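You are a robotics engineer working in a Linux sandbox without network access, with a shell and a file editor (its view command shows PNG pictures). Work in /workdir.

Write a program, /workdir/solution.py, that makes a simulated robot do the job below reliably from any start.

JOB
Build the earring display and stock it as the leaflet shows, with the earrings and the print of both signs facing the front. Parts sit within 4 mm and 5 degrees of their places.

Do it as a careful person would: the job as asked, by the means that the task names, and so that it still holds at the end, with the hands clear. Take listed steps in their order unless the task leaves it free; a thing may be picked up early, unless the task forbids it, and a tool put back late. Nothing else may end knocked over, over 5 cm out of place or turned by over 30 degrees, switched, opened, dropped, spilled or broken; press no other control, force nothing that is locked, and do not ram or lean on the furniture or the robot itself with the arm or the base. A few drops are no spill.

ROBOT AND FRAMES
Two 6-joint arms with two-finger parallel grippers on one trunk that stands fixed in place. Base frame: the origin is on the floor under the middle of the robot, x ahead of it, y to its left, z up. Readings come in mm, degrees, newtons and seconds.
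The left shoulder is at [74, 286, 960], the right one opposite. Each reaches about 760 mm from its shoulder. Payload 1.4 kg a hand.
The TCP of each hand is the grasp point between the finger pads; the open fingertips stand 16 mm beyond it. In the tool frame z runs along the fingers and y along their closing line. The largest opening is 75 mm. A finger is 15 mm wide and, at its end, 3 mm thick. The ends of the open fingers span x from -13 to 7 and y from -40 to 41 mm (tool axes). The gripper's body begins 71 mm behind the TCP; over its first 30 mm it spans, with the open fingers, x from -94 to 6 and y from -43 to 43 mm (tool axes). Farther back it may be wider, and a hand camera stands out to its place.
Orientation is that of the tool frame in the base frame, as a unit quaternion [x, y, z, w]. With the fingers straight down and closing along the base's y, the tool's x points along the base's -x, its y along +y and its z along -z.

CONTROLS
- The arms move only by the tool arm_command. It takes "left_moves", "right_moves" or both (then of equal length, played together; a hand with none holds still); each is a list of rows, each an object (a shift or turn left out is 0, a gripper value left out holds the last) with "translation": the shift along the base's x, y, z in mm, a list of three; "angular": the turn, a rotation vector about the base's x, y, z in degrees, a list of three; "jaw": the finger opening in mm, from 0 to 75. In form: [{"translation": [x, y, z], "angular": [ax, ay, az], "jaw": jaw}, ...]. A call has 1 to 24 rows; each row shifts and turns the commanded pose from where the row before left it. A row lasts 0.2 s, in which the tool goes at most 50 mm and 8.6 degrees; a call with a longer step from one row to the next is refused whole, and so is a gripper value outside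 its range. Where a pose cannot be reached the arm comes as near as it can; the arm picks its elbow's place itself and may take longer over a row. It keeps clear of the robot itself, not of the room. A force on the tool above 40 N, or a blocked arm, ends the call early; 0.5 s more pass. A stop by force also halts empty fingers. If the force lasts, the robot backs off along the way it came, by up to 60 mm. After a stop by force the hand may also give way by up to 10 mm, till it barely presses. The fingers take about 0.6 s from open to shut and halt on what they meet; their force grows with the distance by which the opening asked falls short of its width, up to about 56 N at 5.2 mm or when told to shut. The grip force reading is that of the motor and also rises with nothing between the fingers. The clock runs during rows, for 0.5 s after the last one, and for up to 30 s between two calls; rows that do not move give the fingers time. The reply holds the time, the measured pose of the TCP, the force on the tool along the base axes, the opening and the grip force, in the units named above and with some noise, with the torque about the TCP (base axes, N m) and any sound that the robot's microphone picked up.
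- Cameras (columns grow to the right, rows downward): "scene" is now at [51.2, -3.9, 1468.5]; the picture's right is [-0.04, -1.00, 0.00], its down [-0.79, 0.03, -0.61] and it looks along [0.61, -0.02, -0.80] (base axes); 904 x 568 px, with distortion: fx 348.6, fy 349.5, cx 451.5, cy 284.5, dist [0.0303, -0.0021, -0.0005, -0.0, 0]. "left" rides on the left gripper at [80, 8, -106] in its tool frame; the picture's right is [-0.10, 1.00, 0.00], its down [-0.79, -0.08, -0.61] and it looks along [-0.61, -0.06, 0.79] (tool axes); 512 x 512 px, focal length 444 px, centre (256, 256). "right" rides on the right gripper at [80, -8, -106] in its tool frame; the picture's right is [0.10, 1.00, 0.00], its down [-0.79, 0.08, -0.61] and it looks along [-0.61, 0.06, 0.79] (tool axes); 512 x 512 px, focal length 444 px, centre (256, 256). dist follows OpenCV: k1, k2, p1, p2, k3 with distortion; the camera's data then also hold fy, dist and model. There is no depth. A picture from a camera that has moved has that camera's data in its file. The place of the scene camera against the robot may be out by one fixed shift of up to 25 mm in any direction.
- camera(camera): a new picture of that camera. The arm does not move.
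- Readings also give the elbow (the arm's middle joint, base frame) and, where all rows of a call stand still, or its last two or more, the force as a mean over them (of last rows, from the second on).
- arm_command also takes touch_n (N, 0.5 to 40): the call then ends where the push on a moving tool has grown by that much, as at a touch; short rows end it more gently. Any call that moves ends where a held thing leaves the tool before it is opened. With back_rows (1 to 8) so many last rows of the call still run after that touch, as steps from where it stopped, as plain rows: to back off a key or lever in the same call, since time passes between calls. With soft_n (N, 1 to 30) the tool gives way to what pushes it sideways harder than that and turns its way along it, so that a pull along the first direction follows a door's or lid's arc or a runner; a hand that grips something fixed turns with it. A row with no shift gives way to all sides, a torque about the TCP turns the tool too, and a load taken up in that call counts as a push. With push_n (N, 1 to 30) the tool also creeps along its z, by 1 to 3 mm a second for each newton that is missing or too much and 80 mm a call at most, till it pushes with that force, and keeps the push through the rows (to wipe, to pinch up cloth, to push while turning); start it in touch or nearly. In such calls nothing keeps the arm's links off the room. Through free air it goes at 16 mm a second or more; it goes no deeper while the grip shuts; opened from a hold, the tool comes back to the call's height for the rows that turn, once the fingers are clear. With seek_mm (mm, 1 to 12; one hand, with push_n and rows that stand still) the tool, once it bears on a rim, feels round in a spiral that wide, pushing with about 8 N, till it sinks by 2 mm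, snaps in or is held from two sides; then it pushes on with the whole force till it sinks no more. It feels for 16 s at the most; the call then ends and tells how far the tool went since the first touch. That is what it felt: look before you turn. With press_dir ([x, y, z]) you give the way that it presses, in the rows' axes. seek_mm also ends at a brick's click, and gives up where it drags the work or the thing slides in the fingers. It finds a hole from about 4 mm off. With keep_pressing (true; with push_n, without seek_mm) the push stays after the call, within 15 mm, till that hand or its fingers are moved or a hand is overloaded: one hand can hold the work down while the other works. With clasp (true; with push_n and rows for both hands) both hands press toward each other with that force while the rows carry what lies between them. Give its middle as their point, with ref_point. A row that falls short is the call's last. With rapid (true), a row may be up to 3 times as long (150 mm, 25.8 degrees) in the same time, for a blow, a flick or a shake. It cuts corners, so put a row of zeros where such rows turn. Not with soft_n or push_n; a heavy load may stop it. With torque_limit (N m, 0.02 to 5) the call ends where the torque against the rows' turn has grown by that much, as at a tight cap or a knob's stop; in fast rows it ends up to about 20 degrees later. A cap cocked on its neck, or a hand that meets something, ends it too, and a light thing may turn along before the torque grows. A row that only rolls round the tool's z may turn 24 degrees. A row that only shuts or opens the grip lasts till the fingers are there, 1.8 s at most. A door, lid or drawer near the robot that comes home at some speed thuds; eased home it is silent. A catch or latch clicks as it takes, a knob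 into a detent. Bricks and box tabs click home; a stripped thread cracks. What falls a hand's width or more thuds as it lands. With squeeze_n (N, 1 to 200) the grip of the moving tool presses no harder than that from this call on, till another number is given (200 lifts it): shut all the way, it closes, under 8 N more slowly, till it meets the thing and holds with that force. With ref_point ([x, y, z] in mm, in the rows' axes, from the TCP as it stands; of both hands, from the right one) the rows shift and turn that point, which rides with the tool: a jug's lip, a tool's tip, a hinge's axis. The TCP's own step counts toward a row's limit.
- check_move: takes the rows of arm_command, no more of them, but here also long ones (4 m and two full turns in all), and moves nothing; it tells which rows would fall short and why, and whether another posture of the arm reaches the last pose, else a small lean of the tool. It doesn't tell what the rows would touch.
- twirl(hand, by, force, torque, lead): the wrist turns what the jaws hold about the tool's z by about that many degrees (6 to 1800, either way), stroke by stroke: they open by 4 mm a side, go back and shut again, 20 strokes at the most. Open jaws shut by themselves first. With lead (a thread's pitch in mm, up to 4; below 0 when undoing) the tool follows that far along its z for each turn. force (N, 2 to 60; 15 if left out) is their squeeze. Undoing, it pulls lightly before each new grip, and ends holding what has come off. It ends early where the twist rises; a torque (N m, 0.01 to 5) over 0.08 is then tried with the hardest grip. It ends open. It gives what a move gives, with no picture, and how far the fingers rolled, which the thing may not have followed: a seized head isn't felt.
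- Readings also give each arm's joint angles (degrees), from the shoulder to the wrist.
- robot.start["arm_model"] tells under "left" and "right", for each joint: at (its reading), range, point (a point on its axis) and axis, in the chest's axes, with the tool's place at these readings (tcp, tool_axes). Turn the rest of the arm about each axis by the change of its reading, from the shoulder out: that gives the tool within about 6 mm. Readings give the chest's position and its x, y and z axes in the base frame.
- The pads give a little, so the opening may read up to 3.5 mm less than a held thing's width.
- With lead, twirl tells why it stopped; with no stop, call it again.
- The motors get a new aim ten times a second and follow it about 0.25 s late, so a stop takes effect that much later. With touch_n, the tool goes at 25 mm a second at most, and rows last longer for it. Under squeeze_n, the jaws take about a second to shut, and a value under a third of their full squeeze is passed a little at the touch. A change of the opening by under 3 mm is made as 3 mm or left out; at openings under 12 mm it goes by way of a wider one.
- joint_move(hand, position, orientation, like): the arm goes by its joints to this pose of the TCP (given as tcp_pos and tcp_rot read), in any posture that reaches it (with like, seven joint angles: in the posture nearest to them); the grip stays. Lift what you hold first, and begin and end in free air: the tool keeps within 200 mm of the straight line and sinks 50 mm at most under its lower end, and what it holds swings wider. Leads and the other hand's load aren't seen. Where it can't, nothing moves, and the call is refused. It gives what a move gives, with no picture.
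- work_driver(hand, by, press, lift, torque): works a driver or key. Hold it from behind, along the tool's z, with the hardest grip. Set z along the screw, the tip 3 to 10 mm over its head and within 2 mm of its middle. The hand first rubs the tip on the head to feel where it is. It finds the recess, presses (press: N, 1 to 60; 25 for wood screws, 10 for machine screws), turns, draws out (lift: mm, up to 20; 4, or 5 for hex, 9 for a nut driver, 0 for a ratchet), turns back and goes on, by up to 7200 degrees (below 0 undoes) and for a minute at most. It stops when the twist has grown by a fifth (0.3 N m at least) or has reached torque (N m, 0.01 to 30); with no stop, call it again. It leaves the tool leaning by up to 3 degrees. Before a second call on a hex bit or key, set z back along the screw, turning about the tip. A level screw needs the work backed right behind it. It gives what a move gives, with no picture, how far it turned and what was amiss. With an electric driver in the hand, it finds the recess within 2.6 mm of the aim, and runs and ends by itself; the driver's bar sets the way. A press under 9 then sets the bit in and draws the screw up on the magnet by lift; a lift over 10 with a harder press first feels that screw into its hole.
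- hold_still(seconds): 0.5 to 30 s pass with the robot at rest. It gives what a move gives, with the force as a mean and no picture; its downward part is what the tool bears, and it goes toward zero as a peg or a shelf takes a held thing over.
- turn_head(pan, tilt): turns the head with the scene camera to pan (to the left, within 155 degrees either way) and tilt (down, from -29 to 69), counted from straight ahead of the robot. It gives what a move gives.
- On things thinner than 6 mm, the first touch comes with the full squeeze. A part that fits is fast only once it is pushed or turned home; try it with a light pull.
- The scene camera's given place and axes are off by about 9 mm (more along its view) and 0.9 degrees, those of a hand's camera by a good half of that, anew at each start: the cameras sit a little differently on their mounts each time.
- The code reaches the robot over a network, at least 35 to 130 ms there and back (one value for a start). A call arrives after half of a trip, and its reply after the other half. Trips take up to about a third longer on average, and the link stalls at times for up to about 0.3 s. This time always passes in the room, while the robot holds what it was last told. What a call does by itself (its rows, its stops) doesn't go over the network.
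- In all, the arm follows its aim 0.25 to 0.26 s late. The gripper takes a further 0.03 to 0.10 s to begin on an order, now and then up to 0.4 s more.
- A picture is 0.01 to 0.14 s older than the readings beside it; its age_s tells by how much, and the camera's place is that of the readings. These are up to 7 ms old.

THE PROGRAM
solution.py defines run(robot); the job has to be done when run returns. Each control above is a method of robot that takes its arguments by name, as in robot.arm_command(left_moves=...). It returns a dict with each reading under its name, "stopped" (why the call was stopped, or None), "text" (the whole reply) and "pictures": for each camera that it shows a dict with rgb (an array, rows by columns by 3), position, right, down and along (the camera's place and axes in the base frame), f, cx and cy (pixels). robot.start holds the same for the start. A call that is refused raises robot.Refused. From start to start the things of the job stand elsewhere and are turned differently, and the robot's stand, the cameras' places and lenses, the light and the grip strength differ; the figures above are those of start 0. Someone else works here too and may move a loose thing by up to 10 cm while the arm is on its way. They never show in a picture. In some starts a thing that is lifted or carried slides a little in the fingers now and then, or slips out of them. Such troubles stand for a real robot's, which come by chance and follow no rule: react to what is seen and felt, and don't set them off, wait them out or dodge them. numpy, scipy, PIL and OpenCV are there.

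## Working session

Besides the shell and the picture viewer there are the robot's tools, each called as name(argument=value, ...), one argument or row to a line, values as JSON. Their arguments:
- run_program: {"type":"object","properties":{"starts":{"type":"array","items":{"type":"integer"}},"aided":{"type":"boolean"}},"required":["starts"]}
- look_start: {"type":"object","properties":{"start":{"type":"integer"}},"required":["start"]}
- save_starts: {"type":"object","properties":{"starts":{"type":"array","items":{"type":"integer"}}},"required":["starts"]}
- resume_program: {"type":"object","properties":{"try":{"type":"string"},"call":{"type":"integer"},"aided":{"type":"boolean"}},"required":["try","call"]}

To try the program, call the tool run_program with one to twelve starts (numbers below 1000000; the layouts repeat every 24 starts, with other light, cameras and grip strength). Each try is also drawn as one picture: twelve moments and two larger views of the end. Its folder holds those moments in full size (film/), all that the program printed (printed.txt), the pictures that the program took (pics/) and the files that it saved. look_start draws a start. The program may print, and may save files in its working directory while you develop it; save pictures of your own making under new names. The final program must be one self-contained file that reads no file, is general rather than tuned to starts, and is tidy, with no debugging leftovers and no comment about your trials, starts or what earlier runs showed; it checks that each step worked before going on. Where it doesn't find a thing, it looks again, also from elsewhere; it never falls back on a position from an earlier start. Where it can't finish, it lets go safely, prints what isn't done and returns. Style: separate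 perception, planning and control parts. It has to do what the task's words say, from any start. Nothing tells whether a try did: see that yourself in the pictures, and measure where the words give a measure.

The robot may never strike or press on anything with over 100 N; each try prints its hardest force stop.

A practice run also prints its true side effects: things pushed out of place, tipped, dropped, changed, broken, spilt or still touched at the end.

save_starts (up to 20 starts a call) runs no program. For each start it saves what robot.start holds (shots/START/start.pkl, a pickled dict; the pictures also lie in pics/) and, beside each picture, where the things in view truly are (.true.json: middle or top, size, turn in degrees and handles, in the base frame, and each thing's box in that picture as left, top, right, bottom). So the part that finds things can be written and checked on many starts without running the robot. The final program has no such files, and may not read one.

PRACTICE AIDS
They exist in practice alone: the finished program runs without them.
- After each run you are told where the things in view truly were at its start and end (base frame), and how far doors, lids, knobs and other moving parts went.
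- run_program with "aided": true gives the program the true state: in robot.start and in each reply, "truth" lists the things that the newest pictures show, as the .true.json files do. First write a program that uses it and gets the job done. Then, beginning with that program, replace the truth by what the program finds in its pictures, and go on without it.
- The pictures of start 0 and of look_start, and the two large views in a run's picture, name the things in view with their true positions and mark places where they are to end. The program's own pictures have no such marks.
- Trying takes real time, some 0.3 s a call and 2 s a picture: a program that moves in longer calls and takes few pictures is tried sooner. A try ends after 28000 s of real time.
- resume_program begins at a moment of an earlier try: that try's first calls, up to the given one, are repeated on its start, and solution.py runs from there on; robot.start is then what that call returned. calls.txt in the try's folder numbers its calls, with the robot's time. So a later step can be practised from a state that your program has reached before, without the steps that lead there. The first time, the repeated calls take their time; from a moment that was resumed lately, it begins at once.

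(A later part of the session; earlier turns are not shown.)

```bash
cd /workdir/dev; ls -la . src; wc -l src/*.py; cat build.py; cat all.sh
```

```text
.:
total 359448
drwxr-xr-x 3 agent agent      4096 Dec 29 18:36 .
drwxr-xr-x 7 agent agent      4096 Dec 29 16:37 ..
-rw-r--r-- 1 agent agent       338 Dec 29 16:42 a2.py
-rw-r--r-- 1 agent agent       281 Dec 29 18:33 all.sh
-rw-r--r-- 1 agent agent       465 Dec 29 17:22 build.py
-rw-r--r-- 1 agent agent 121298355 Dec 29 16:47 cal1.pkl
-rw-r--r-- 1 agent agent 121299692 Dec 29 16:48 cal2.pkl
-rw-r--r-- 1 agent agent 121299675 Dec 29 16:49 cal3.pkl
-rw-r--r-- 1 agent agent      1780 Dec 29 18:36 dg.py
-rw-r--r-- 1 agent agent      2443 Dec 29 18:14 dv.py
-rw-r--r-- 1 agent agent      1205 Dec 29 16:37 e1.py
-rw-r--r-- 1 agent agent      1540 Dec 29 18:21 e10.py
-rw-r--r-- 1 agent agent       333 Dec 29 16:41 e2.py
-rw-r--r-- 1 agent agent      2070 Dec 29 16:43 e3.py
-rw-r--r-- 1 agent agent       515 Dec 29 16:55 e4.py
-rw-r--r-- 1 agent agent      1307 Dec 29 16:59 e5.py
-rw-r--r-- 1 agent agent      2348 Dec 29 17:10 e6.py
-rw-r--r-- 1 agent agent      1652 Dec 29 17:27 e7.py
-rw-r--r-- 1 agent agent       517 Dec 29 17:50 e8.py
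-rw-r--r-- 1 agent agent       103 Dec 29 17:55 e9.py
-rw-r--r-- 1 agent agent       814 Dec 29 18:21 edges.py
-rw-r--r-- 1 agent agent      1030 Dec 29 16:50 f0.py
-rw-r--r-- 1 agent agent      1419 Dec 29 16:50 f1.py
-rw-r--r-- 1 agent agent      2679 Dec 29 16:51 f2.py
-rw-r--r-- 1 agent agent      3093 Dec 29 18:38 fake.py
-rw-r--r-- 1 agent agent      1166 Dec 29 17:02 fan.py
-rw-r--r-- 1 agent agent      2382 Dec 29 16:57 g0.py
-rw-r--r-- 1 agent agent       892 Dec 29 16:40 geo0.py
-rw-r--r-- 1 agent agent      2264 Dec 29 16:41 geo1.py
-rw-r--r-- 1 agent agent      1281 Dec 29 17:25 jl.py
-rw-r--r-- 1 agent agent      1092 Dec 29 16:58 k1.py
-rw-r--r-- 1 agent agent       750 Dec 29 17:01 k2.py
-rw-r--r-- 1 agent agent       876 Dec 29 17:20 k3.py
-rw-r--r-- 1 agent agent      1179 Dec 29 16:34 kin0.py
-rw-r--r-- 1 agent agent      1443 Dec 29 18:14 lay.py
-rw-r--r-- 1 agent agent     58881 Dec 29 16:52 layouts.pkl
-rw-r--r-- 1 agent agent    117887 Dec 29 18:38 lib.py
-rw-r--r-- 1 agent agent       763 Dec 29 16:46 m0.py
-rw-r--r-- 1 agent agent      3360 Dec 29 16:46 m1.py
-rw-r--r-- 1 agent agent      2442 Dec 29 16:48 m2.py
-rw-r--r-- 1 agent agent      2532 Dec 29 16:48 m3.py
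-rw-r--r-- 1 agent agent      1004 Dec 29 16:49 m4.py
-rw-r--r-- 1 agent agent      2317 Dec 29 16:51 m5.py
-rw-r--r-- 1 agent agent       379 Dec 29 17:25 m6.py
-rw-r--r-- 1 agent agent       760 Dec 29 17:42 m7.py
-rw-r--r-- 1 agent agent      2125 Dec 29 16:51 mounts.pkl
-rw-r--r-- 1 agent agent      1820 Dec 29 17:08 p1.py
-rw-r--r-- 1 agent agent       883 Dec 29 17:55 pathchk.py
-rw-r--r-- 1 agent agent   3729058 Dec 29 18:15 placed.pkl
-rw-r--r-- 1 agent agent      2457 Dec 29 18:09 reach.py
-rw-r--r-- 1 agent agent      2382 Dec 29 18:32 rec.py
-rw-r--r-- 1 agent agent      1013 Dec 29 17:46 rf.py
-rw-r--r-- 1 agent agent      1065 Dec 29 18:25 s0.py
-rw-r--r-- 1 agent agent      1372 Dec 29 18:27 s1.py
-rw-r--r-- 1 agent agent       471 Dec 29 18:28 s2.py
-rw-r--r-- 1 agent agent       734 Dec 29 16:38 sheet.py
drwxr-xr-x 2 agent agent      4096 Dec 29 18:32 src
-rw-r--r-- 1 agent agent       517 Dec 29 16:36 t0.py
-rw-r--r-- 1 agent agent      1409 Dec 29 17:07 t1.py
-rw-r--r-- 1 agent agent      1743 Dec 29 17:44 t2.py
-rw-r--r-- 1 agent agent       638 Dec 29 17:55 tl.py
-rw-r--r-- 1 agent agent      7675 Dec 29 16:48 v0.py
-rw-r--r-- 1 agent agent      1991 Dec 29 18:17 w1.py
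-rw-r--r-- 1 agent agent      1002 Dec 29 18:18 w2.py
-rw-r--r-- 1 agent agent      1251 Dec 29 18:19 w3.py
-rw-r--r-- 1 agent agent      5028 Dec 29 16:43 xlib.py

src:
total 148
drwxr-xr-x 2 agent agent  4096 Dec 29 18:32 .
drwxr-xr-x 3 agent agent  4096 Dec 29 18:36 ..
-rw-r--r-- 1 agent agent  2953 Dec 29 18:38 a_geometry.py
-rw-r--r-- 1 agent agent 12962 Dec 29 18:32 b_models.py
-rw-r--r-- 1 agent agent  8348 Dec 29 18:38 c_belief.py
-rw-r--r-- 1 agent agent 14806 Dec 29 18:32 d_vision.py
-rw-r--r-- 1 agent agent  9329 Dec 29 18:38 e_survey.py
-rw-r--r-- 1 agent agent 11484 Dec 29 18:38 f_planning.py
-rw-r--r-- 1 agent agent  5703 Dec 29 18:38 f_seats.py
-rw-r--r-- 1 agent agent 10030 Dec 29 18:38 f_workplace.py
-rw-r--r-- 1 agent agent  8877 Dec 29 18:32 g_control.py
-rw-r--r-- 1 agent agent 16297 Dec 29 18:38 h_skills.py
-rw-r--r-- 1 agent agent  6200 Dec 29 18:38 i_sliding.py
-rw-r--r-- 1 agent agent  8431 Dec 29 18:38 j_job.py
   107 src/a_geometry.py
   283 src/b_models.py
   185 src/c_belief.py
   257 src/d_vision.py
   170 src/e_survey.py
   229 src/f_planning.py
   107 src/f_seats.py
   184 src/f_workplace.py
   180 src/g_control.py
   331 src/h_skills.py
   131 src/i_sliding.py
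   181 src/j_job.py
  2345 total
import sys,glob,os,base64,zlib
d=os.path.dirname(os.path.abspath(__file__))
s='\n\n'.join(open(f).read() for f in sorted(glob.glob(d+'/src/*.py')))
open(d+'/lib.py','w').write(s+'\n\n'+open(d+'/dv.py').read())
def part(f): return 'RESUME=%r\n'%base64.b64encode(zlib.compress(open(f,'rb').read())) if f.endswith('.pkl') else open(d+'/'+f).read()
if len(sys.argv)>1: open(d+'/../solution.py','w').write('\n\n'.join([s]+[part(f) for f in sys.argv[1:] if f!='final']))
export OMP_NUM_THREADS=1 OPENBLAS_NUM_THREADS=1
n=$#; a=(); b=(); i=0; for s in "$@"; do if (( i%2 )); then b+=($s); else a+=($s); fi; i=$((i+1)); done
python3 fake.py ${a[@]} > /tmp/a.txt 2>&1 & python3 fake.py ${b[@]} > /tmp/b.txt 2>&1; wait; cat /tmp/a.txt /tmp/b.txt | sort -n
```

```bash
cd /workdir/dev; cat src/a_geometry.py src/b_models.py
```

```text
"""Builds the earring display and stocks it as the leaflet shows.

Lengths are in mm and angles in degrees.  A pose is a 4 x 4 matrix; a small change of a pose
is six numbers (shift, rotation vector) in the pose's own axes.
"""
import functools
import itertools

import cv2
import numpy as np
from scipy.spatial.distance import cdist
from scipy.spatial.transform import Rotation

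X, Y, Z = np.eye(3)
RAD = np.pi / 180
RANDOM = np.random.default_rng(0)


class Setback(Exception):
    """A step did not work out; it may be tried again."""


# ======================================================================================
# Geometry
# ======================================================================================

def pose(place=(0, 0, 0), axes=None):
    T = np.eye(4)
    T[:3, 3] = place
    if axes is not None:
        T[:3, :3] = axes
    return T


def shift(x=0, y=0, z=0):
    return pose((x, y, z))


def turn(axis, angle):
    return nudge(np.r_[0, 0, 0, np.multiply(axis, angle)])


def nudge(change):
    return pose(change[:3], Rotation.from_rotvec(change[3:], degrees=True).as_matrix())


def turn_about(point, axis, angle):
    return pose(point) @ turn(axis, angle) @ pose(-np.asarray(point))


def inverse(T):
    return np.linalg.inv(T)


def gap(A, B):
    """The change that takes pose A to pose B."""
    D = inverse(A) @ B
    return np.r_[D[:3, 3], Rotation.from_matrix(D[:3, :3]).as_rotvec(degrees=True)]


def between(A, B, steps):
    """Poses on the straight way from A to B, without A itself."""
    return np.array([A @ nudge(gap(A, B) * k / steps) for k in range(1, steps + 1)])


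def carry(T, points):
    """Points taken through a pose, or through each of many poses."""
    if T.ndim == 2:
        return points @ T[:3, :3].T + T[:3, 3]
    return points @ np.swapaxes(T[..., :3, :3], -1, -2) + T[..., None, :3, 3]


def transfer(T):
    """Turns a small change of some pose P into the same change, told in the pose P @ T."""
    M = np.zeros((6, 6))
    M[:3, :3] = M[3:, 3:] = T[:3, :3].T
    M[:3, 3:] = T[:3, :3].T @ np.cross(np.eye(3), T[:3, 3]).T * RAD
    return M


def flat(spots, z=0):
    """The pose of a thing that lies flat, for one or many spots (x, y, yaw)."""
    x, y, yaw = np.moveaxis(np.asarray(spots, float), -1, 0)
    T = np.tile(shift(z=z), x.shape + (1, 1))
    cos, sin = np.cos(yaw * RAD), np.sin(yaw * RAD)
    T[..., 0, 0], T[..., 0, 1], T[..., 0, 3], T[..., 1, 0], T[..., 1, 1], T[..., 1, 3] = cos, -sin, x, sin, cos, y
    return T


def spot_of(T):
    return np.array([T[0, 3], T[1, 3], np.degrees(np.arctan2(T[1, 0], T[0, 0]))])


def wrap(angle, period=360):
    return (angle + period / 2) % period - period / 2


def length(vectors):
    return np.linalg.norm(vectors, axis=-1)


def grid(*spans):
    return np.array(list(itertools.product(*spans)), float)


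def dots(a, b, pitch):
    return np.linspace(a, b, int(np.ceil(length(np.subtract(b, a)) / pitch)) + 1)
# ======================================================================================
# Model of the robot
# ======================================================================================
# Joints: heading, shoulder, elbow, wrist pitch, wrist yaw, roll.

HANDS = ('left', 'right')
SIGN = {'left': 1, 'right': -1}
OTHER = {'left': 'right', 'right': 'left'}
ROOT = {hand: np.array([60., 300 * SIGN[hand], 960]) for hand in HANDS}
SHOULDER_OUT, UPPER_ARM, FOREARM, WRIST, ELBOW_SET = 20., 264., 252.24, 74., 13.76
HUB = np.array([-44., 0, -166.3])
JOINT_LOW = np.array([-110, -80, 24, -87, -87, -117.])
JOINT_HIGH = np.array([110, 115, 168, 87, 87, 117.])
MOUNT = {'left': nudge([79.6, 7.7, -106.2, -28.43, -31.34, 91.76]),
         'right': nudge([79.6, -7.7, -106.2, -30.57, -27.72, 81.08])}
FOCAL, PIXELS = 444.4, 512
TIP = 15.
WIDE_OPEN = 75.


def arm_links(hand, q):
    """Tool pose, and the shoulder, elbow, wrist and wrist motor, for one or many postures."""
    heading, shoulder, elbow, pitch, yaw, roll = np.moveaxis(np.radians(q), -1, 0)[..., None]
    out = np.cos(heading) * X + np.sin(heading) * Y
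    side = np.cos(heading) * Y - np.sin(heading) * X

    def lean(angle):
        return np.sin(angle) * out + np.cos(angle) * Z

    at_shoulder = ROOT[hand] + SHOULDER_OUT * out
    at_elbow = at_shoulder + UPPER_ARM * lean(shoulder)
    at_wrist = at_elbow + FOREARM * lean(shoulder + elbow - ELBOW_SET * RAD)
    link, inward = lean(shoulder + elbow + pitch), lean(shoulder + elbow + pitch + np.pi / 2)
    hub = at_wrist + WRIST * link
    z = np.cos(yaw) * link + np.sin(yaw) * side
    across = np.cos(yaw) * side - np.sin(yaw) * link
    x = np.cos(roll) * inward + np.sin(roll) * across
    y = np.cos(roll) * across - np.sin(roll) * inward
    T = np.zeros(x.shape[:-1] + (4, 4))
    T[..., :3, :] = np.stack([x, y, z, hub - HUB[0] * x - HUB[2] * z], -1)
    T[..., 3, 3] = 1
    return T, at_shoulder, at_elbow, at_wrist, hub - 68 * inward


def tool_pose(hand, q):
    return arm_links(hand, q)[0]


def joints_for(hand, T):
    """The posture for one or many tool poses; the elbow goes below its range if out of reach."""
    x, z = T[..., :3, 0], T[..., :3, 2]
    hub = T[..., :3, 3] + T[..., :3, :3] @ HUB - ROOT[hand]
    heading = np.arctan2(hub[..., 1], hub[..., 0])[..., None]
    out = np.cos(heading) * X + np.sin(heading) * Y
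    side = np.cos(heading) * Y - np.sin(heading) * X
    pitch = np.arctan2((z * out).sum(-1), z[..., 2]) % (2 * np.pi)
    yaw = np.arcsin(np.clip((z * side).sum(-1), -1, 1))
    r = (hub * out).sum(-1) - WRIST * np.sin(pitch) - SHOULDER_OUT
    h = hub[..., 2] - WRIST * np.cos(pitch)
    cosine = (r * r + h * h - UPPER_ARM ** 2 - FOREARM ** 2) / (2 * UPPER_ARM * FOREARM)
    bend = np.arccos(np.clip(cosine, -1, 1)) - np.maximum(cosine - 1, 0)
    shoulder = np.arctan2(r, h) - np.arctan2(FOREARM * np.sin(bend), UPPER_ARM + FOREARM * np.cos(bend))
    elbow = bend + ELBOW_SET * RAD
    inward = np.cos(pitch)[..., None] * out - np.sin(pitch)[..., None] * Z
    roll = np.arctan2((x * np.cross(z, inward)).sum(-1), (x * inward).sum(-1))
    return np.degrees(np.stack([heading[..., 0], shoulder, elbow, pitch - shoulder - elbow, yaw, roll], -1))


def joint_slack(q):
    return np.minimum(q - JOINT_LOW, JOINT_HIGH - q).min(-1)


def jacobian(hand, q):
    """Change of the tool pose for one degree of each joint."""
    T = tool_pose(hand, np.vstack([q, q + 1e-3 * np.eye(6)]))
    D = inverse(T[0]) @ T[1:]
    return np.vstack([D[:, :3, 3].T, np.array([D[:, 2, 1], D[:, 0, 2], D[:, 1, 0]]) / RAD]) * 1e3


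def leverage(hand, q, point):
    """The joint torques, in N mm, for a force at a point and a torque."""
    T, J = tool_pose(hand, q), jacobian(hand, q)
    turning = (T[:3, :3] @ J[3:]).T
    return np.c_[(T[:3, :3] @ J[:3]).T / RAD + np.cross(turning, point - T[:3, 3]), turning]


def sag(hand, q):
    """How far the links give under their own weight, which the motors do not read."""
    T, _, elbow, wrist, _ = arm_links(hand, q)
    out = np.stack([np.cos(q[..., 0] * RAD), np.sin(q[..., 0] * RAD)], -1)
    palm = T[..., :3, 3] + T[..., :3, :3] @ [-28, 0, -119]
    r = [((p - ROOT[hand])[..., :2] * out).sum(-1) for p in (elbow, wrist, palm)]
    give = np.zeros(q.shape)
    give[..., 1] = 6e-4 * (1.2 * r[0] + .9 * r[1] + r[2])
    give[..., 3] = 4e-3 * (r[2] - r[1])
    return give


# A finger in tool axes, y counted outward from its pad: rows of (z, x from, x to, thickness).
FINGER = np.array([[15, -5.5, 6.5, 2.7], [-13, -31, 6.5, 7.5], [-52, -91, 6.5, 24], [-68, -93, 7, 28]])
PALM = grid((-84, 3), (-43, 43), (-90, -55))


def finger_points():
    points = []
    for a, b in zip(FINGER, FINGER[1:]):
        for z, x0, x1, thick in dots(a, b, 6 if a[0] > 0 else 13)[int(a[0] < 0):]:
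            points += [(x0, 0, z), (x1, 0, z), *dots((x0, thick, z), (x1, thick, z), 11)]
    return np.array(points)


FINGER_POINTS = finger_points()
HAND_BALLS = np.array([*[(x, y, -78, 14) for x in (-73, -54, -35, -15) for y in (-32, -11, 11, 32)],
                       *[(-44, 0, z, 31) for z in range(-105, -200, -18)], (-83, 0, -100, 19),
                       *[(x, 0, -128, 9) for x in range(-5, 80, 12)], (88, 0, -117, 25)], float)


def finger_pair(points, opening):
    outward = points + (0, opening / 2, 0)
    return [outward, outward * (1, -1, 1)]


def arm_balls(hand, q):
    """Centres and radii of balls that cover the links behind the hand."""
    _, shoulder, elbow, wrist, motor = arm_links(hand, q)
    centres = [motor, *np.linspace(wrist, elbow, 7), *np.linspace(elbow, shoulder, 5)[1:]]
    return np.stack(centres, -2), np.array([46, 45, 36, 36, 38, 40, 44, 52, 44, 44, 46, 55.])


def hand_cloud(tool, opening):
    """Centres and radii of balls that stand for the hand."""
    fingers = np.vstack(finger_pair(FINGER_POINTS, opening))
    return carry(tool, np.vstack([fingers, HAND_BALLS[:, :3]])), np.r_[np.zeros(len(fingers)), HAND_BALLS[:, 3]]


def arm_cloud(hand, q, opening):
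    (points, radii), (links, link_radii) = hand_cloud(tool_pose(hand, q), opening), arm_balls(hand, q)
    return np.concatenate([points, links], -2), np.r_[radii, link_radii]


def hand_hulls(opening):
    """Convex pieces, in tool axes, of the fingers and the palm."""
    rings = [grid((x0, x1), (0, thick), (z,)) for z, x0, x1, thick in FINGER]
    return [PALM] + [hull for a, b in zip(rings, rings[1:]) for hull in finger_pair(np.vstack([a, b]), opening)]


# ======================================================================================
# Models of the parts
# ======================================================================================
# A part's origin is the middle of its underside; x runs to the viewer's right, y to the back.

class Shape:
    """Boxes for clearance and occlusion, and dots along the edges that a camera can see."""

    def __init__(self, boxes, edges):
        self.low, self.high = np.array(boxes, float).transpose(1, 0, 2)
        self.bounds = np.array([self.low.min(0), self.high.max(0)])
        self.middle, self.size = self.bounds.mean(0), self.bounds[1] - self.bounds[0]
        rows = []
        for number, (a, b, face, other_face, rim) in enumerate(edges):
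            if other_face[2] > face[2]:
                face, other_face = other_face, face
            count = max(1, round(length(b - a) / (3 if length(b - a) < 80 else 4.5) - .5))
            rows += [np.r_[point, (b - a) / length(b - a), face, other_face, rim, number]
                     for point in np.linspace(a, b, count + 2)[1:-1]]
        rows = np.reshape(rows, (-1, 14))
        self.points, self.tangent, self.face, self.other_face = np.split(rows[:, :12], 4, axis=1)
        self.rim, self.edge = rows[:, 12] > 0, rows[:, 13].astype(int)

    def hides(self, eye, points):
        ray = (points - eye)[:, None] + 1e-9
        a, b = (self.low - eye) / ray, (self.high - eye) / ray
        enter, leave = np.minimum(a, b).max(2), np.maximum(a, b).min(2)
        return ((enter < leave) & (enter < 1) & (leave > 0)).any(1)

    def footprint(self, pitch=1000):
        ring = grid(*self.bounds.T[:2], (0,))[[0, 1, 3, 2, 0]]
        return np.vstack([dots(a, b, pitch)[1:] for a, b in zip(ring, ring[1:])])

    def distance(self, points):
        beyond = np.maximum(self.low - points[:, None], points[:, None] - self.high)
        return (length(np.maximum(beyond, 0)) + np.minimum(beyond.max(2), 0)).min(1)


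def box_edges(low, high):
    edges, span, axes = [], np.array([low, high], float), np.eye(3)
    for k, a, b in itertools.product(range(3), (0, 1), (0, 1)):
        i, j = (k + 1) % 3, (k + 2) % 3
        ends = span.copy()
        ends[:, i], ends[:, j] = span[a, i], span[b, j]
        edges.append((*ends, axes[i] * (2 * a - 1), axes[j] * (2 * b - 1), False))
    return edges


def rim_edges(middle, width, depth, up=Z):
    edges = []
    for (normal, along, a, b), way in itertools.product(((X, Y, width, depth), (Y, X, depth, width)), (-1, 1)):
        centre = middle + way * normal * a / 2
        edges.append((centre - along * b / 2, centre + along * b / 2, up, -way * normal, True))
    return edges


def block(width, depth, height, slots=()):
    box = (-width / 2, -depth / 2, 0), (width / 2, depth / 2, height)
    rims = [edge for x, y, w, d in slots for edge in rim_edges(np.array([x, y, height]), w, d)]
    return Shape([box], box_edges(*box) + rims)


SIDE_X, SIDE_Y, PRICE_Y, CARD_X = 85., 17., -80., 37.
STEP_FRONT = (-72, -29.4, 13.1, 53.1)
STEP_TOP = (31.8, 73.8, 115.8)
TENON_Y, TENON_LENGTH, TENON_HEIGHT = (-52, -9.6, 32.8), 14.8, 12.
NOTCH_Y, NOTCH_WIDTH, NOTCH_FLOOR, POST_TOP = 63.3, 6.5, 199.5, 215.


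def stepped_side():
    outline, boxes = [(-72, 0)], []
    for front, back, top, middle in zip(STEP_FRONT, STEP_FRONT[1:], STEP_TOP, TENON_Y):
        a, b, tip = middle - TENON_LENGTH / 2, middle + TENON_LENGTH / 2, top + TENON_HEIGHT
        outline += [(front, top), (a, top), (a, tip), (b, tip), (b, top), (back, top)]
        boxes += [((-3, front, 0), (3, 72, top)), ((-3, a, top), (3, b, tip))]
    front, a, b = STEP_FRONT[3], NOTCH_Y - NOTCH_WIDTH / 2, NOTCH_Y + NOTCH_WIDTH / 2
    outline += [(front, POST_TOP), (a, POST_TOP), (a, NOTCH_FLOOR), (b, NOTCH_FLOOR), (b, POST_TOP),
                (72, POST_TOP), (72, 0)]
    boxes += [((-3, front, 0), (3, 72, NOTCH_FLOOR)), ((-3, front, 0), (3, a, POST_TOP)),
              ((-3, b, 0), (3, 72, POST_TOP))]
    points = np.c_[np.zeros(len(outline)), outline]
    ways = np.roll(points, -1, 0) - points
    normals = np.cross(X, ways / length(ways)[:, None])
    edges = []
    for k, point in enumerate(points):
        edges += [(point + 3 * face, point + ways[k] + 3 * face, normals[k], face, False) for face in (X, -X)]
        if np.cross(ways[k - 1], ways[k])[0] < 0:
            edges.append((point - 3 * X, point + 3 * X, normals[k - 1], normals[k], False))
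    return Shape(boxes, edges)


# Slots as (x, y, width, depth).
SLOTS = {'base': [(-SIDE_X, SIDE_Y, 7, 146), (SIDE_X, SIDE_Y, 7, 146), (0, PRICE_Y, 52, 3)],
         'shelf': [(-SIDE_X, 0, 7, 17), (SIDE_X, 0, 7, 17), (-CARD_X, 0, 57, 3), (CARD_X, 0, 57, 3)]}
SHAPES = {
    'base': block(230, 200, 20, SLOTS['base']),
    'side': stepped_side(),
    'shelf': block(200, 36, 12, SLOTS['shelf']),
    'card': block(55, 2, 60),
    'price': block(50, 2, 42),
    'header': block(220, 5, 44),
    'side rest': block(130, 165, 14),
    'card rest': block(260, 250, 18),
}

# How the parts come: name, rest, and place in that rest.
SUPPLY = [('side 1', 'side rest', shift(-40, 0, 4)), ('side 2', 'side rest', shift(40, 0, 4)),
          *[(f'card {3 * row + column + 1}', 'card rest', shift(87 * (column - 1), 70 * row - 105.5, 4))
            for row in range(2) for column in range(3)],
          ('price', 'card rest', shift(0, 35, 4)), ('header', 'card rest', shift(0, 105.5, 4))]
SIDES, SHELVES, CARDS = ([f'{kind} {k + 1}' for k in range(count)] for kind, count in (('side', 2), ('shelf', 3), ('card', 6)))
# The leaflet's cards, left and right, from the bottom shelf up.
STOCK = (('pink', 'teal'), ('white', 'pink'), ('teal', 'white'))
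SLOT_DEPTH = {'side': 12., 'price': 12., 'card': 9.}
CARD_LEAN = 6.


def kind_of(name):
    return name.rstrip(' 0123456789')


def shape_of(name):
    return SHAPES[kind_of(name)]


def thickness_of(name):
    return shape_of(name).size[:2].min()


def apart(name, spots, other, other_spot):
    """The widest gap, seen from above, between a thing at many spots and another thing; below zero if they overlap."""
    def one_way(box, visitor, T):
        points = carry(T, shape_of(visitor).footprint())[..., :2]
        return (np.maximum(points.min(-2), -points.max(-2)) - shape_of(box).size[:2] / 2).max(-1)

    return np.maximum(one_way(other, name, inverse(flat(other_spot)) @ flat(spots)),
                      one_way(name, other, flat(spots * (0, 0, -1)) @ flat((other_spot - spots * (1, 1, 0)))))
```

```bash
cd /workdir/dev; cat src/c_belief.py src/d_vision.py
```

```text
# ======================================================================================
# Perception: what is believed about the robot and the things
# ======================================================================================

JOINT_OFFSET_SPREAD = np.array([.9, .9, 1.4, 2.2, 1.8, 2.3])
TOOL_SPREAD = np.array([1.3, 1.3, 1.3, .25, .25, .25])
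MOUNT_SPREAD = np.array([4, 4, 4, .3, .3, .3])
BACKLASH = np.array([.1, 0, 0, 0, .05, .05])
PLAY = np.array([.13, .07, .07, .15, .15, .2])
FLEX = np.array([.06, .06, .08, .5, .5, .5]) / 1000
FORCE_SPREAD = np.array([1.2, 1.2, 2.5])
SCENE_SPREAD = np.array([12, 12, 14, .7, .7, .7])
BENCH_HEIGHT, BENCH_SPREAD = 740., 6.


def lying(place, yaw):
    """Spread of a thing that lies flat on the table."""
    return np.array([place, place, .03, .01, .01, yaw])


class Belief:
    """A tree of poses with one joint Gaussian error (an extended Kalman filter).

    The six numbers of '<hand> arm' are the offsets of its joint readings.  '<hand>' is the
    tool, whose own small error fades as the arm moves, and '<hand> camera' rides on it.
    """

    def __init__(self):
        self.parent, self.local, self.rows = {}, {}, {}
        self.cov = np.zeros((0, 0))
        self.read, self.offset, self.lost_motion, self.opening = {}, {}, {}, {}
        self.put('table', None, shift(z=BENCH_HEIGHT), [0, 0, BENCH_SPREAD, 0, 0, 0])
        self.put('head', None, np.eye(4), np.zeros(6))
        self.put('scene camera', 'head', np.eye(4), SCENE_SPREAD)
        for hand in HANDS:
            self.offset[hand], self.lost_motion[hand] = np.zeros(6), np.zeros(6)
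            self.put(f'{hand} arm', None, np.eye(4), JOINT_OFFSET_SPREAD)
            self.put(hand, f'{hand} arm', np.eye(4), TOOL_SPREAD)
            self.put(f'{hand} camera', hand, MOUNT[hand], MOUNT_SPREAD)

    def copy(self):
        twin = object.__new__(Belief)
        twin.__dict__ = {key: value.copy() for key, value in self.__dict__.items()}
        return twin

    def adopt(self, other):
        self.__dict__ = other.__dict__

    def things(self):
        return [name for name in self.parent if kind_of(name) in SHAPES]

    def riders(self, name):
        """Everything that stands in, or is held by, the named thing or hand."""
        direct = [other for other in self.things() if self.parent[other] == name]
        return direct + [rider for other in direct for rider in self.riders(other)]

    def family(self, name):
        """The thing that stands on the table or is in a hand, with all that rides on it."""
        while self.parent[name] not in ('table', *HANDS):
            name = self.parent[name]
        return [name] + self.riders(name)

    def true_joints(self, hand):
        q = self.read[hand]
        return q + self.offset[hand] + sag(hand, q) + self.lost_motion[hand]

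    def as_read(self, hand, q):
        return q - self.offset[hand] - sag(hand, q)

    def world(self, name):
        if name.endswith(' arm'):
            return tool_pose(name[:-4], self.true_joints(name[:-4]))
        parent = self.parent[name]
        return self.world(parent) @ self.local[name] if parent else self.local[name]

    def spot(self, name):
        return spot_of(self.world(name))

    def on_table(self, spots):
        return flat(spots, self.local['table'][2, 3])

    def relative(self, name, frame):
        return inverse(self.world(frame)) @ self.world(name)

    def sensitivity(self, name, frame=None):
        """How the pose, absolute or against a frame, changes with the whole state."""
        if frame:
            return self.sensitivity(name) - transfer(self.relative(name, frame)) @ self.sensitivity(frame)
        parent = self.parent[name]
        J = transfer(self.local[name]) @ self.sensitivity(parent) if parent else np.zeros((6, len(self.cov)))
        J[:, self.rows[name]] = jacobian(name[:-4], self.true_joints(name[:-4])) if name.endswith(' arm') \
            else np.eye(6)
        return J

    def spread(self, name, frame=None):
        J = self.sensitivity(name, frame)
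        return np.sqrt(np.einsum('ij,jk,ik->i', J, self.cov, J).clip(0))

    def put(self, name, parent, local, spread):
        """Sets a pose afresh, forgetting what was known of it."""
        if name not in self.rows:
            self.rows[name] = slice(len(self.cov), len(self.cov) + 6)
            self.cov = np.pad(self.cov, (0, 6))
        self.parent[name], self.local[name] = parent, local
        self.cov[self.rows[name]] = self.cov[:, self.rows[name]] = 0
        self.loosen(name, spread)

    def loosen(self, name, spread, about=(0, 0, 0)):
        """Allows for a thing having shifted, and turned about a point of its own."""
        root = transfer(inverse(pose(about))) * spread
        self.cov[self.rows[name], self.rows[name]] += root @ root.T

    def allow_slip(self, name, amount):
        """Allows for a held thing having slid and turned between the pads."""
        across = X if kind_of(name) == 'side' else Y
        self.loosen(name, amount * np.r_[.6 - .55 * across, .1 + 1.2 * across], inverse(self.local[name])[:3, 3])

    def loosen_together(self, changes):
        """Allows for several things having made these changes in step."""
        change = np.zeros(len(self.cov))
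        for name, own in changes.items():
            change[self.rows[name]] = own
        self.cov += np.outer(change, change)

    def strain(self, hand, point):
        """Allows for the arm having bent under a change of the force at a point."""
        bending = FLEX[:, None] * leverage(hand, self.true_joints(hand), point)[:, :3] * FORCE_SPREAD
        self.loosen_joints(hand, np.c_[bending, np.diag(PLAY)])
        self.loosen(hand, .3 * TOOL_SPREAD)

    def loosen_joints(self, hand, changes):
        root = jacobian(hand, self.true_joints(hand)) @ changes
        self.cov[self.rows[hand], self.rows[hand]] += root @ root.T

    def hand_over(self, name, parent):
        """Hangs a thing on another parent without moving it."""
        F = np.eye(len(self.cov))
        F[self.rows[name]] = self.sensitivity(name, parent)
        self.local[name], self.parent[name] = self.relative(name, parent), parent
        self.cov = F @ self.cov @ F.T

    def moved(self, name, spot):
        """The belief as it would be with a thing lying elsewhere."""
        twin = self.copy()
        twin.parent[name], twin.local[name] = 'table', flat(spot)
        return twin

    def swap_ends(self, name):
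        """Calls the other end of a symmetrical thing its right one."""
        signs = np.ones(len(self.cov))
        signs[self.rows[name]] = -1, -1, 1, -1, -1, 1
        self.local[name], self.cov = self.local[name] @ turn(Z, 180), self.cov * np.outer(signs, signs)

    def set_joints(self, hand, q):
        step = q - self.read.get(hand, q)
        self.read[hand] = q
        self.lost_motion[hand] = np.clip(self.lost_motion[hand] - step, -BACKLASH, BACKLASH)
        moved = max(0, length(step) - .1)
        keep = np.exp(-moved / 40 - .03 * min(moved, 1))
        self.local[hand] = nudge(keep * gap(np.eye(4), self.local[hand]))
        self.cov[self.rows[hand]] *= keep
        self.cov[:, self.rows[hand]] *= keep
        self.loosen(hand, TOOL_SPREAD * np.sqrt(1 - keep ** 2))
        self.loosen_joints(hand, np.diag(keep * np.minimum(np.abs(step), PLAY)))

    def changed(self, change):
        twin = self.copy()
        for name, rows in self.rows.items():
            if name.endswith(' arm'):
                twin.offset[name[:-4]] = self.offset[name[:-4]] + change[rows]
            elif np.abs(change[rows]).max() > 1e-6:
                twin.local[name] = self.local[name] @ nudge(change[rows])
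        return twin

    def cov_root(self):
        values, vectors = np.linalg.eigh(self.cov)
        return (vectors * np.sqrt(values.clip(0)))[:, values > 1e-7]

    def sighted(self, name, spot, camera):
        """Takes in that a camera sees a thing lie at a spot; that spot shares in the camera's error."""
        self.put(name, 'table', flat(spot), lying(100, 20))
        eye = self.relative(camera, name)[:3, 3]
        J = self.sensitivity(name, camera)
        J = np.vstack([J[:2] - np.outer(eye[:2] / eye[2], J[2]), J[5]])
        self.cov = self.cov - self.cov @ J.T @ np.linalg.solve(J @ self.cov @ J.T + np.diag([9, 9, 2.]), J @ self.cov)
# ======================================================================================
# Perception: fitting the models' edges to a picture
# ======================================================================================

class View:
    """What a camera takes in from where it is believed to be; the picture may be still to come."""

    def __init__(self, belief, camera, rgb=None, focal=FOCAL, centre=(255.5, 255.5), size=(PIXELS, PIXELS)):
        self.camera, self.frame = camera, f'{camera} camera'
        self.focal, self.centre, self.size = focal, np.array(centre), np.array(size)
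        self.image = None if rgb is None else cv2.GaussianBlur(rgb.astype(np.float32), (0, 0), .6)
        self.mask = self.robot_mask(belief)

    def project(self, points):
        return points[..., :2] / np.maximum(points[..., 2:], 4) * self.focal + self.centre

    def robot_mask(self, belief):
        """Where the robot's own arms are in the way."""
        mask = np.zeros(self.size[::-1], np.uint8)
        for hand in HANDS:
            to_camera = belief.relative(hand, self.frame)
            doubt = belief.spread(hand, self.frame)[:3].max()
            for hull in hand_hulls(belief.opening[hand]):
                points = carry(to_camera, hull)
                if points[:, 2].min() > 0 or hand == self.camera:
                    outline = cv2.convexHull(self.project(points).astype(np.int32))
                    margin = 4 + min(25, 1.5 * doubt * self.focal / max(points[:, 2].mean(), 60))
                    cv2.fillConvexPoly(mask, outline, 1)
                    cv2.polylines(mask, [outline], True, 1, int(2 * margin))
            if hand != self.camera:
                links, radii = arm_balls(hand, belief.true_joints(hand))
                centres = np.vstack([carry(to_camera, HAND_BALLS[:, :3]), carry(inverse(belief.world(self.frame)), links)])
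                for centre, radius in zip(centres, np.r_[HAND_BALLS[:, 3], radii] + min(doubt, 15)):
                    if centre[2] > radius:
                        cv2.circle(mask, self.project(centre).astype(int), int(radius * self.focal / centre[2]), 1, -1)
        return mask > 0

    def shows(self, points):
        pixels = self.project(points)
        inside = (points[:, 2] > 20) & (pixels > 4).all(1) & (pixels < self.size - 5).all(1)
        inside[inside] = ~self.mask[tuple(pixels[inside, ::-1].astype(int).T)]
        return inside


class Dots:
    """Dots on model edges as some views should show them, and how each moves across its edge with the state."""

    def __init__(self, pieces):
        """A piece: view, owner, pose in the camera, its sensitivity, points, tangents, ways to the bright side, edges."""
        columns = []
        for number, (view, owner, T, sensitivity, points, tangents, bright, edges) in enumerate(pieces):
            seen = carry(T, points)
            pixels = view.project(seen)
            along = view.project(carry(T, points + .1 * tangents)) - pixels
            normal = along[:, ::-1] * (-1, 1) / length(along)[:, None]
            polarity = np.sign(((view.project(carry(T, points + .1 * bright)) - pixels) * normal).sum(1))
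            scale = view.focal / seen[:, 2:]
            by_shift = np.c_[normal, -(normal * seen[:, :2]).sum(1) / seen[:, 2]] * scale @ T[:3, :3]
            by_state = np.c_[by_shift, np.cross(points, by_shift) * RAD] @ sensitivity
            columns.append((np.full(len(points), view.camera), np.full(len(points), owner), pixels, normal, polarity,
                            by_state, scale[:, 0], edges + 1000 * number))
        self.views = list(dict.fromkeys(piece[0] for piece in pieces))
        self.camera, self.owner, self.pixels, self.normal, self.polarity, self.by_state, scale, edges = \
            (np.concatenate(column) for column in zip(*columns))
        _, self.edge, counts = np.unique(edges, return_inverse=True, return_counts=True)
        self.fellows = counts[self.edge]
        self.vote = np.minimum(1, np.sqrt(4 / self.fellows))
        self.weight = 1 / (.35 ** 2 + (.1 * scale) ** 2) / np.maximum(1, self.fellows / 3)

    def peaks(self, reach):
        shown = [(view, self.camera == view.camera) for view in self.views]
        found = [edge_peaks(view.image, self.pixels[own], self.normal[own], self.polarity[own], reach)
                 for view, own in shown if own.any()]
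        return [np.concatenate(column) for column in zip(*found)]


def dots_of_things(belief, views, names):
    pieces = []
    for view in views:
        to_things = {name: belief.relative(view.frame, name) for name in belief.things()}
        for name in names:
            shape, T = shape_of(name), inverse(to_things[name])
            to_eye = to_things[name][:3, 3] - shape.points
            to_eye /= length(to_eye)[:, None]
            facing, other_facing = (to_eye * shape.face).sum(1), (to_eye * shape.other_face).sum(1)
            crease = (facing > 0) & (other_facing > 0)
            on_top = shape.face[:, 2] > .5
            chosen = np.flatnonzero((np.maximum(facing, other_facing) > .03) & (on_top | ~crease)
                                    & (np.abs((to_eye * shape.tangent).sum(1)) < .97)
                                    & view.shows(carry(T, shape.points)))
            for other, to_other in to_things.items():
                lifted = shape.points[chosen] + .2 * (shape.face[chosen] + shape.other_face[chosen])
                hidden = shape_of(other).hides(to_other[:3, 3], carry(to_other @ T, lifted))
                chosen = chosen[~hidden]
            shaded = (facing > 0) & on_top & (crease | shape.rim)
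            pieces.append((view, name, T, belief.sensitivity(name, view.frame), shape.points[chosen],
                           shape.tangent[chosen], -(shape.other_face * shaded[:, None])[chosen], shape.edge[chosen]))
    return Dots(pieces)


FINGER_OUTLINE = np.array([[6.8, 25.2, -55.4], [6.6, 7.5, -12.6], [6.5, 2.65, 15], [5.6, .2, 15],
                           [-5.4, -.2, 13.7], [-32.4, .9, -16]])


def dots_of_fingers(belief, view):
    """The outline of the camera's own dark fingers against the table."""
    hand, pieces = view.camera, []
    edges = np.repeat(np.arange(5), (14, 10, 2, 3, 14))
    along = np.concatenate([np.linspace(0, 1, count + 2)[1:-1] for count in np.bincount(edges)])
    T = belief.relative(hand, view.frame)
    for outline, way in zip(finger_pair(FINGER_OUTLINE, belief.opening[hand]), (1, -1)):
        tangents = np.diff(outline, axis=0)[edges]
        points = outline[edges] + along[:, None] * tangents
        tangents /= length(tangents)[:, None]
        outward = way * np.cross(points - inverse(T)[:3, 3], tangents)
        chosen = (np.abs(view.project(carry(T, points)) - view.centre) < view.size / 2 - 5).all(1)
        pieces.append((view, hand, T, belief.sensitivity(hand, view.frame), points[chosen], tangents[chosen],
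                       (outward / length(outward)[:, None])[chosen], edges[chosen]))
    return Dots(pieces)


def edge_peaks(image, pixels, normal, polarity, reach):
    """The strongest picture edges along each dot's normal: offsets in pixels and strengths from 0 to 1."""
    steps = np.arange(-reach - 1, reach + 1.01, .5)
    line = pixels[:, None] + normal[:, None] * steps[:, None]
    aside = (normal[:, ::-1] * (-1, 1))[:, None]
    profile = np.mean([cv2.remap(image, (line + k * aside).astype(np.float32), None, cv2.INTER_LINEAR,
                                 borderMode=cv2.BORDER_REPLICATE) for k in (-2, -.7, .7, 2)], axis=0)
    rise, colour = profile[:, 2:] - profile[:, :-2], profile[:, 1:-1]
    light, light_rise = colour.mean(2), rise.mean(2)
    hue_rise = rise - colour * (light_rise / (light + 1))[..., None]
    slope = np.sqrt(light_rise ** 2 + 2 * (hue_rise ** 2).sum(2))
    before, here, after = slope[:, :-2], slope[:, 1:-1], slope[:, 2:]
    peak = (here >= after) & (here > before) & (light_rise[:, 1:-1] * polarity[:, None] >= 0)
    clearness = (here / (light[:, 1:-1] + 40)) ** 2
    strength = peak * clearness / (clearness + .045 ** 2)
    offset = steps[2:-2] + peak * .25 * (after - before) / np.maximum(2 * here - after - before, 1e-6)
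    # The camera's tone curve draws an edge toward its dark side.
    contrast = np.pad((light[:, 4:] - light[:, :-4]) / (light[:, 4:] + light[:, :-4] + 20), ((0, 0), (1, 1)), 'edge')
    offset += .31 * contrast + .12 * np.tanh(10 * contrast)
    best = np.argsort(-strength, axis=1)[:, :3 + reach // 8]
    return np.take_along_axis(offset, best, 1), np.take_along_axis(strength, best, 1)


def search_change(moves, spots, offset, strength, beam=120):
    """The change of state that puts most dots on picture edges.

    A beam search: one dot after another is paired with each picture edge near it, or with none.
    Each pairing narrows the guess, and guesses are ranked by how well all dots could still fit.
    """
    some = np.argsort(RANDOM.exponential(size=len(moves)) / spots.vote)[:220]
    moves, offset, strength = moves[some], offset[some].astype(np.float32), strength[some].astype(np.float32)
    sizes, ways = np.linalg.eigh(moves.T @ moves / len(moves))
    ways = ways.T[-np.clip((sizes > .15 ** 2).sum(), 1, 16):]
    moves = (moves @ ways.T).astype(np.float32)
    pairs = (moves[:, :, None] * moves[:, None]).reshape(len(moves), -1)
    mean, cov = np.zeros((1, len(ways)), np.float32), np.eye(len(ways), dtype=np.float32)[None]
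    # A dot is a good one to pair if its neighbours on the same edge see picture edges at the same offsets.
    alike = np.exp(-.5 * (offset[:, None, :, None] - offset[None, :, None]) ** 2 / 2) * strength[None, :, None]
    fellows = spots.edge[some][:, None] == spots.edge[some]
    backing = strength * (alike.max(3) * fellows[..., None]).sum(1) / (1 + fellows.sum(1))[:, None]
    fresh = np.ones(len(moves))
    for _ in range(2 * len(ways) + 4):
        variance = cov.reshape(len(cov), -1) @ pairs.T
        appeal = np.sqrt(variance[:20].mean(0)) * backing.max(1) * fresh
        k = appeal.argmax()
        if variance[:20, k].mean() < .5:
            break
        fresh[fellows[k]] *= .5
        fresh[k] = 0
        spread = variance[:, k] + .5
        gain = cov @ moves[k] / spread[:, None]
        miss = offset[k] - (mean @ moves[k])[:, None]
        guess, peak = np.nonzero((miss ** 2 < 12 * spread[:, None]) & (strength[k] > .15) & (spread[:, None] > 1.2))
        narrowed = cov - gain[:, :, None] * gain[:, None] * spread[:, None, None]
        mean = np.concatenate([mean, mean[guess] + gain[guess] * miss[guess, peak][:, None]])
        cov = np.concatenate([cov, narrowed[guess]])
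        variance = (cov.reshape(len(cov), -1) @ pairs.T).clip(0)[..., None] + 1
        fit = strength * np.exp(-.5 * (offset - (mean @ moves.T)[..., None]) ** 2 / variance) / variance ** .25
        merit = fit.max(2).mean(1) - .002 * (mean ** 2).sum(1)
        best = np.argsort(-merit)[:beam]
        mean, cov = mean[best], cov[best]
    return mean[0] @ ways


class Fit:
    """The belief corrected by pictures, and for each thing how many of its dots lie on picture edges."""

    def __init__(self, belief, dots_in):
        self.belief, self.found, self.expected, self.surprise = belief, {}, {}, 0
        root = belief.cov_root()
        state, trial = np.zeros(root.shape[1]), belief
        for narrowing in (1, .15, 0):
            spots = dots_in(trial)
            if len(spots.owner) < 6:
                return
            moves = spots.by_state @ root
            doubt = narrowing * np.percentile(length(moves), 80)
            offset, strength = spots.peaks(int(np.clip(3 + 3 * doubt, 4, 120)))
            step = narrowing * search_change(narrowing * moves, spots, offset, strength) if doubt > .8 else 0 * state
            for blur in (1.5, 1, .7, .7):
                miss = offset - (moves @ step)[:, None]
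                trust = strength * np.exp(-.5 * (miss / blur) ** 2)
                miss, trust = miss[np.arange(len(miss)), trust.argmax(1)], trust.max(1)
                # An edge that shows only here and there is more likely chance.
                weight = spots.weight * trust * np.minimum(1, 2 * np.bincount(spots.edge, trust)[spots.edge] / spots.fellows)
                information = moves.T * weight @ moves + np.eye(len(state))
                step = step + np.linalg.solve(information, moves.T @ (weight * miss) - state - step)
            state = state + step
            trial = belief.changed(root @ state)
        trial.cov = root @ np.linalg.solve(information, root.T)
        self.belief, self.spots, self.trust, self.surprise = trial, spots, trust, length(state)
        for name in set(spots.owner):
            votes = spots.vote * (spots.owner == name)
            self.found[name], self.expected[name] = votes @ trust, votes.sum()

    def share(self, name=None):
        """The part of the expected dots that was found, of one thing or of all."""
        names = [name] if name else self.found
        return sum(self.found.get(n, 0) for n in names) / (2 + sum(self.expected.get(n, 0) for n in names))

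    def merit(self):
        shares = [self.share(name) for name in self.found if self.expected[name] > 12]
        return (2 * self.share() + min(shares, default=self.share())) / 3


def best_fit(belief, views, names, loose=(), plausible=lambda belief: True):
    """Fits the named things; if they match poorly, the loose poses are given more and more freedom."""
    best = None
    for freedom in (0, 1, 2.5, 0, 2.5):
        trial = belief.copy()
        for name in loose:
            if belief.parent[name] in HANDS:
                trial.allow_slip(name, 1.5 * freedom)
            else:
                trial.loosen(name, freedom * (lying(1.5, .6) if belief.parent[name] == 'table' else TOOL_SPREAD))
        fit = Fit(trial, lambda guess: dots_of_things(guess, views, names))
        if not plausible(fit.belief):
            fit.found.clear()
        if best is None or fit.merit() > best.merit() + .03:
            best = fit
        if best.merit() > .64:
            break
    return best


def card_lean(belief, views, card):
    """A card in a shelf stands upright or lies against one lip of its slot.  None if the pictures do not tell."""
    shares = {}
    for lean in (0, -CARD_LEAN, CARD_LEAN):
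        trial = belief.copy()
        trial.put(card, belief.parent[card], belief.local[card] @ turn_about(4.5 * Z, X, lean), [.7, .35, .3, .5, .2, .5])
        fit = Fit(trial, lambda guess: dots_of_things(guess, views, [card]))
        shares[lean] = fit.share() - .01 * fit.surprise ** 2
    second, best = sorted(shares, key=shares.get)[1:]
    print('      lean', card, {k: round(float(v), 2) for k, v in shares.items()})
    return best if shares[best] > max(.3, shares[second] + .1) else None
```

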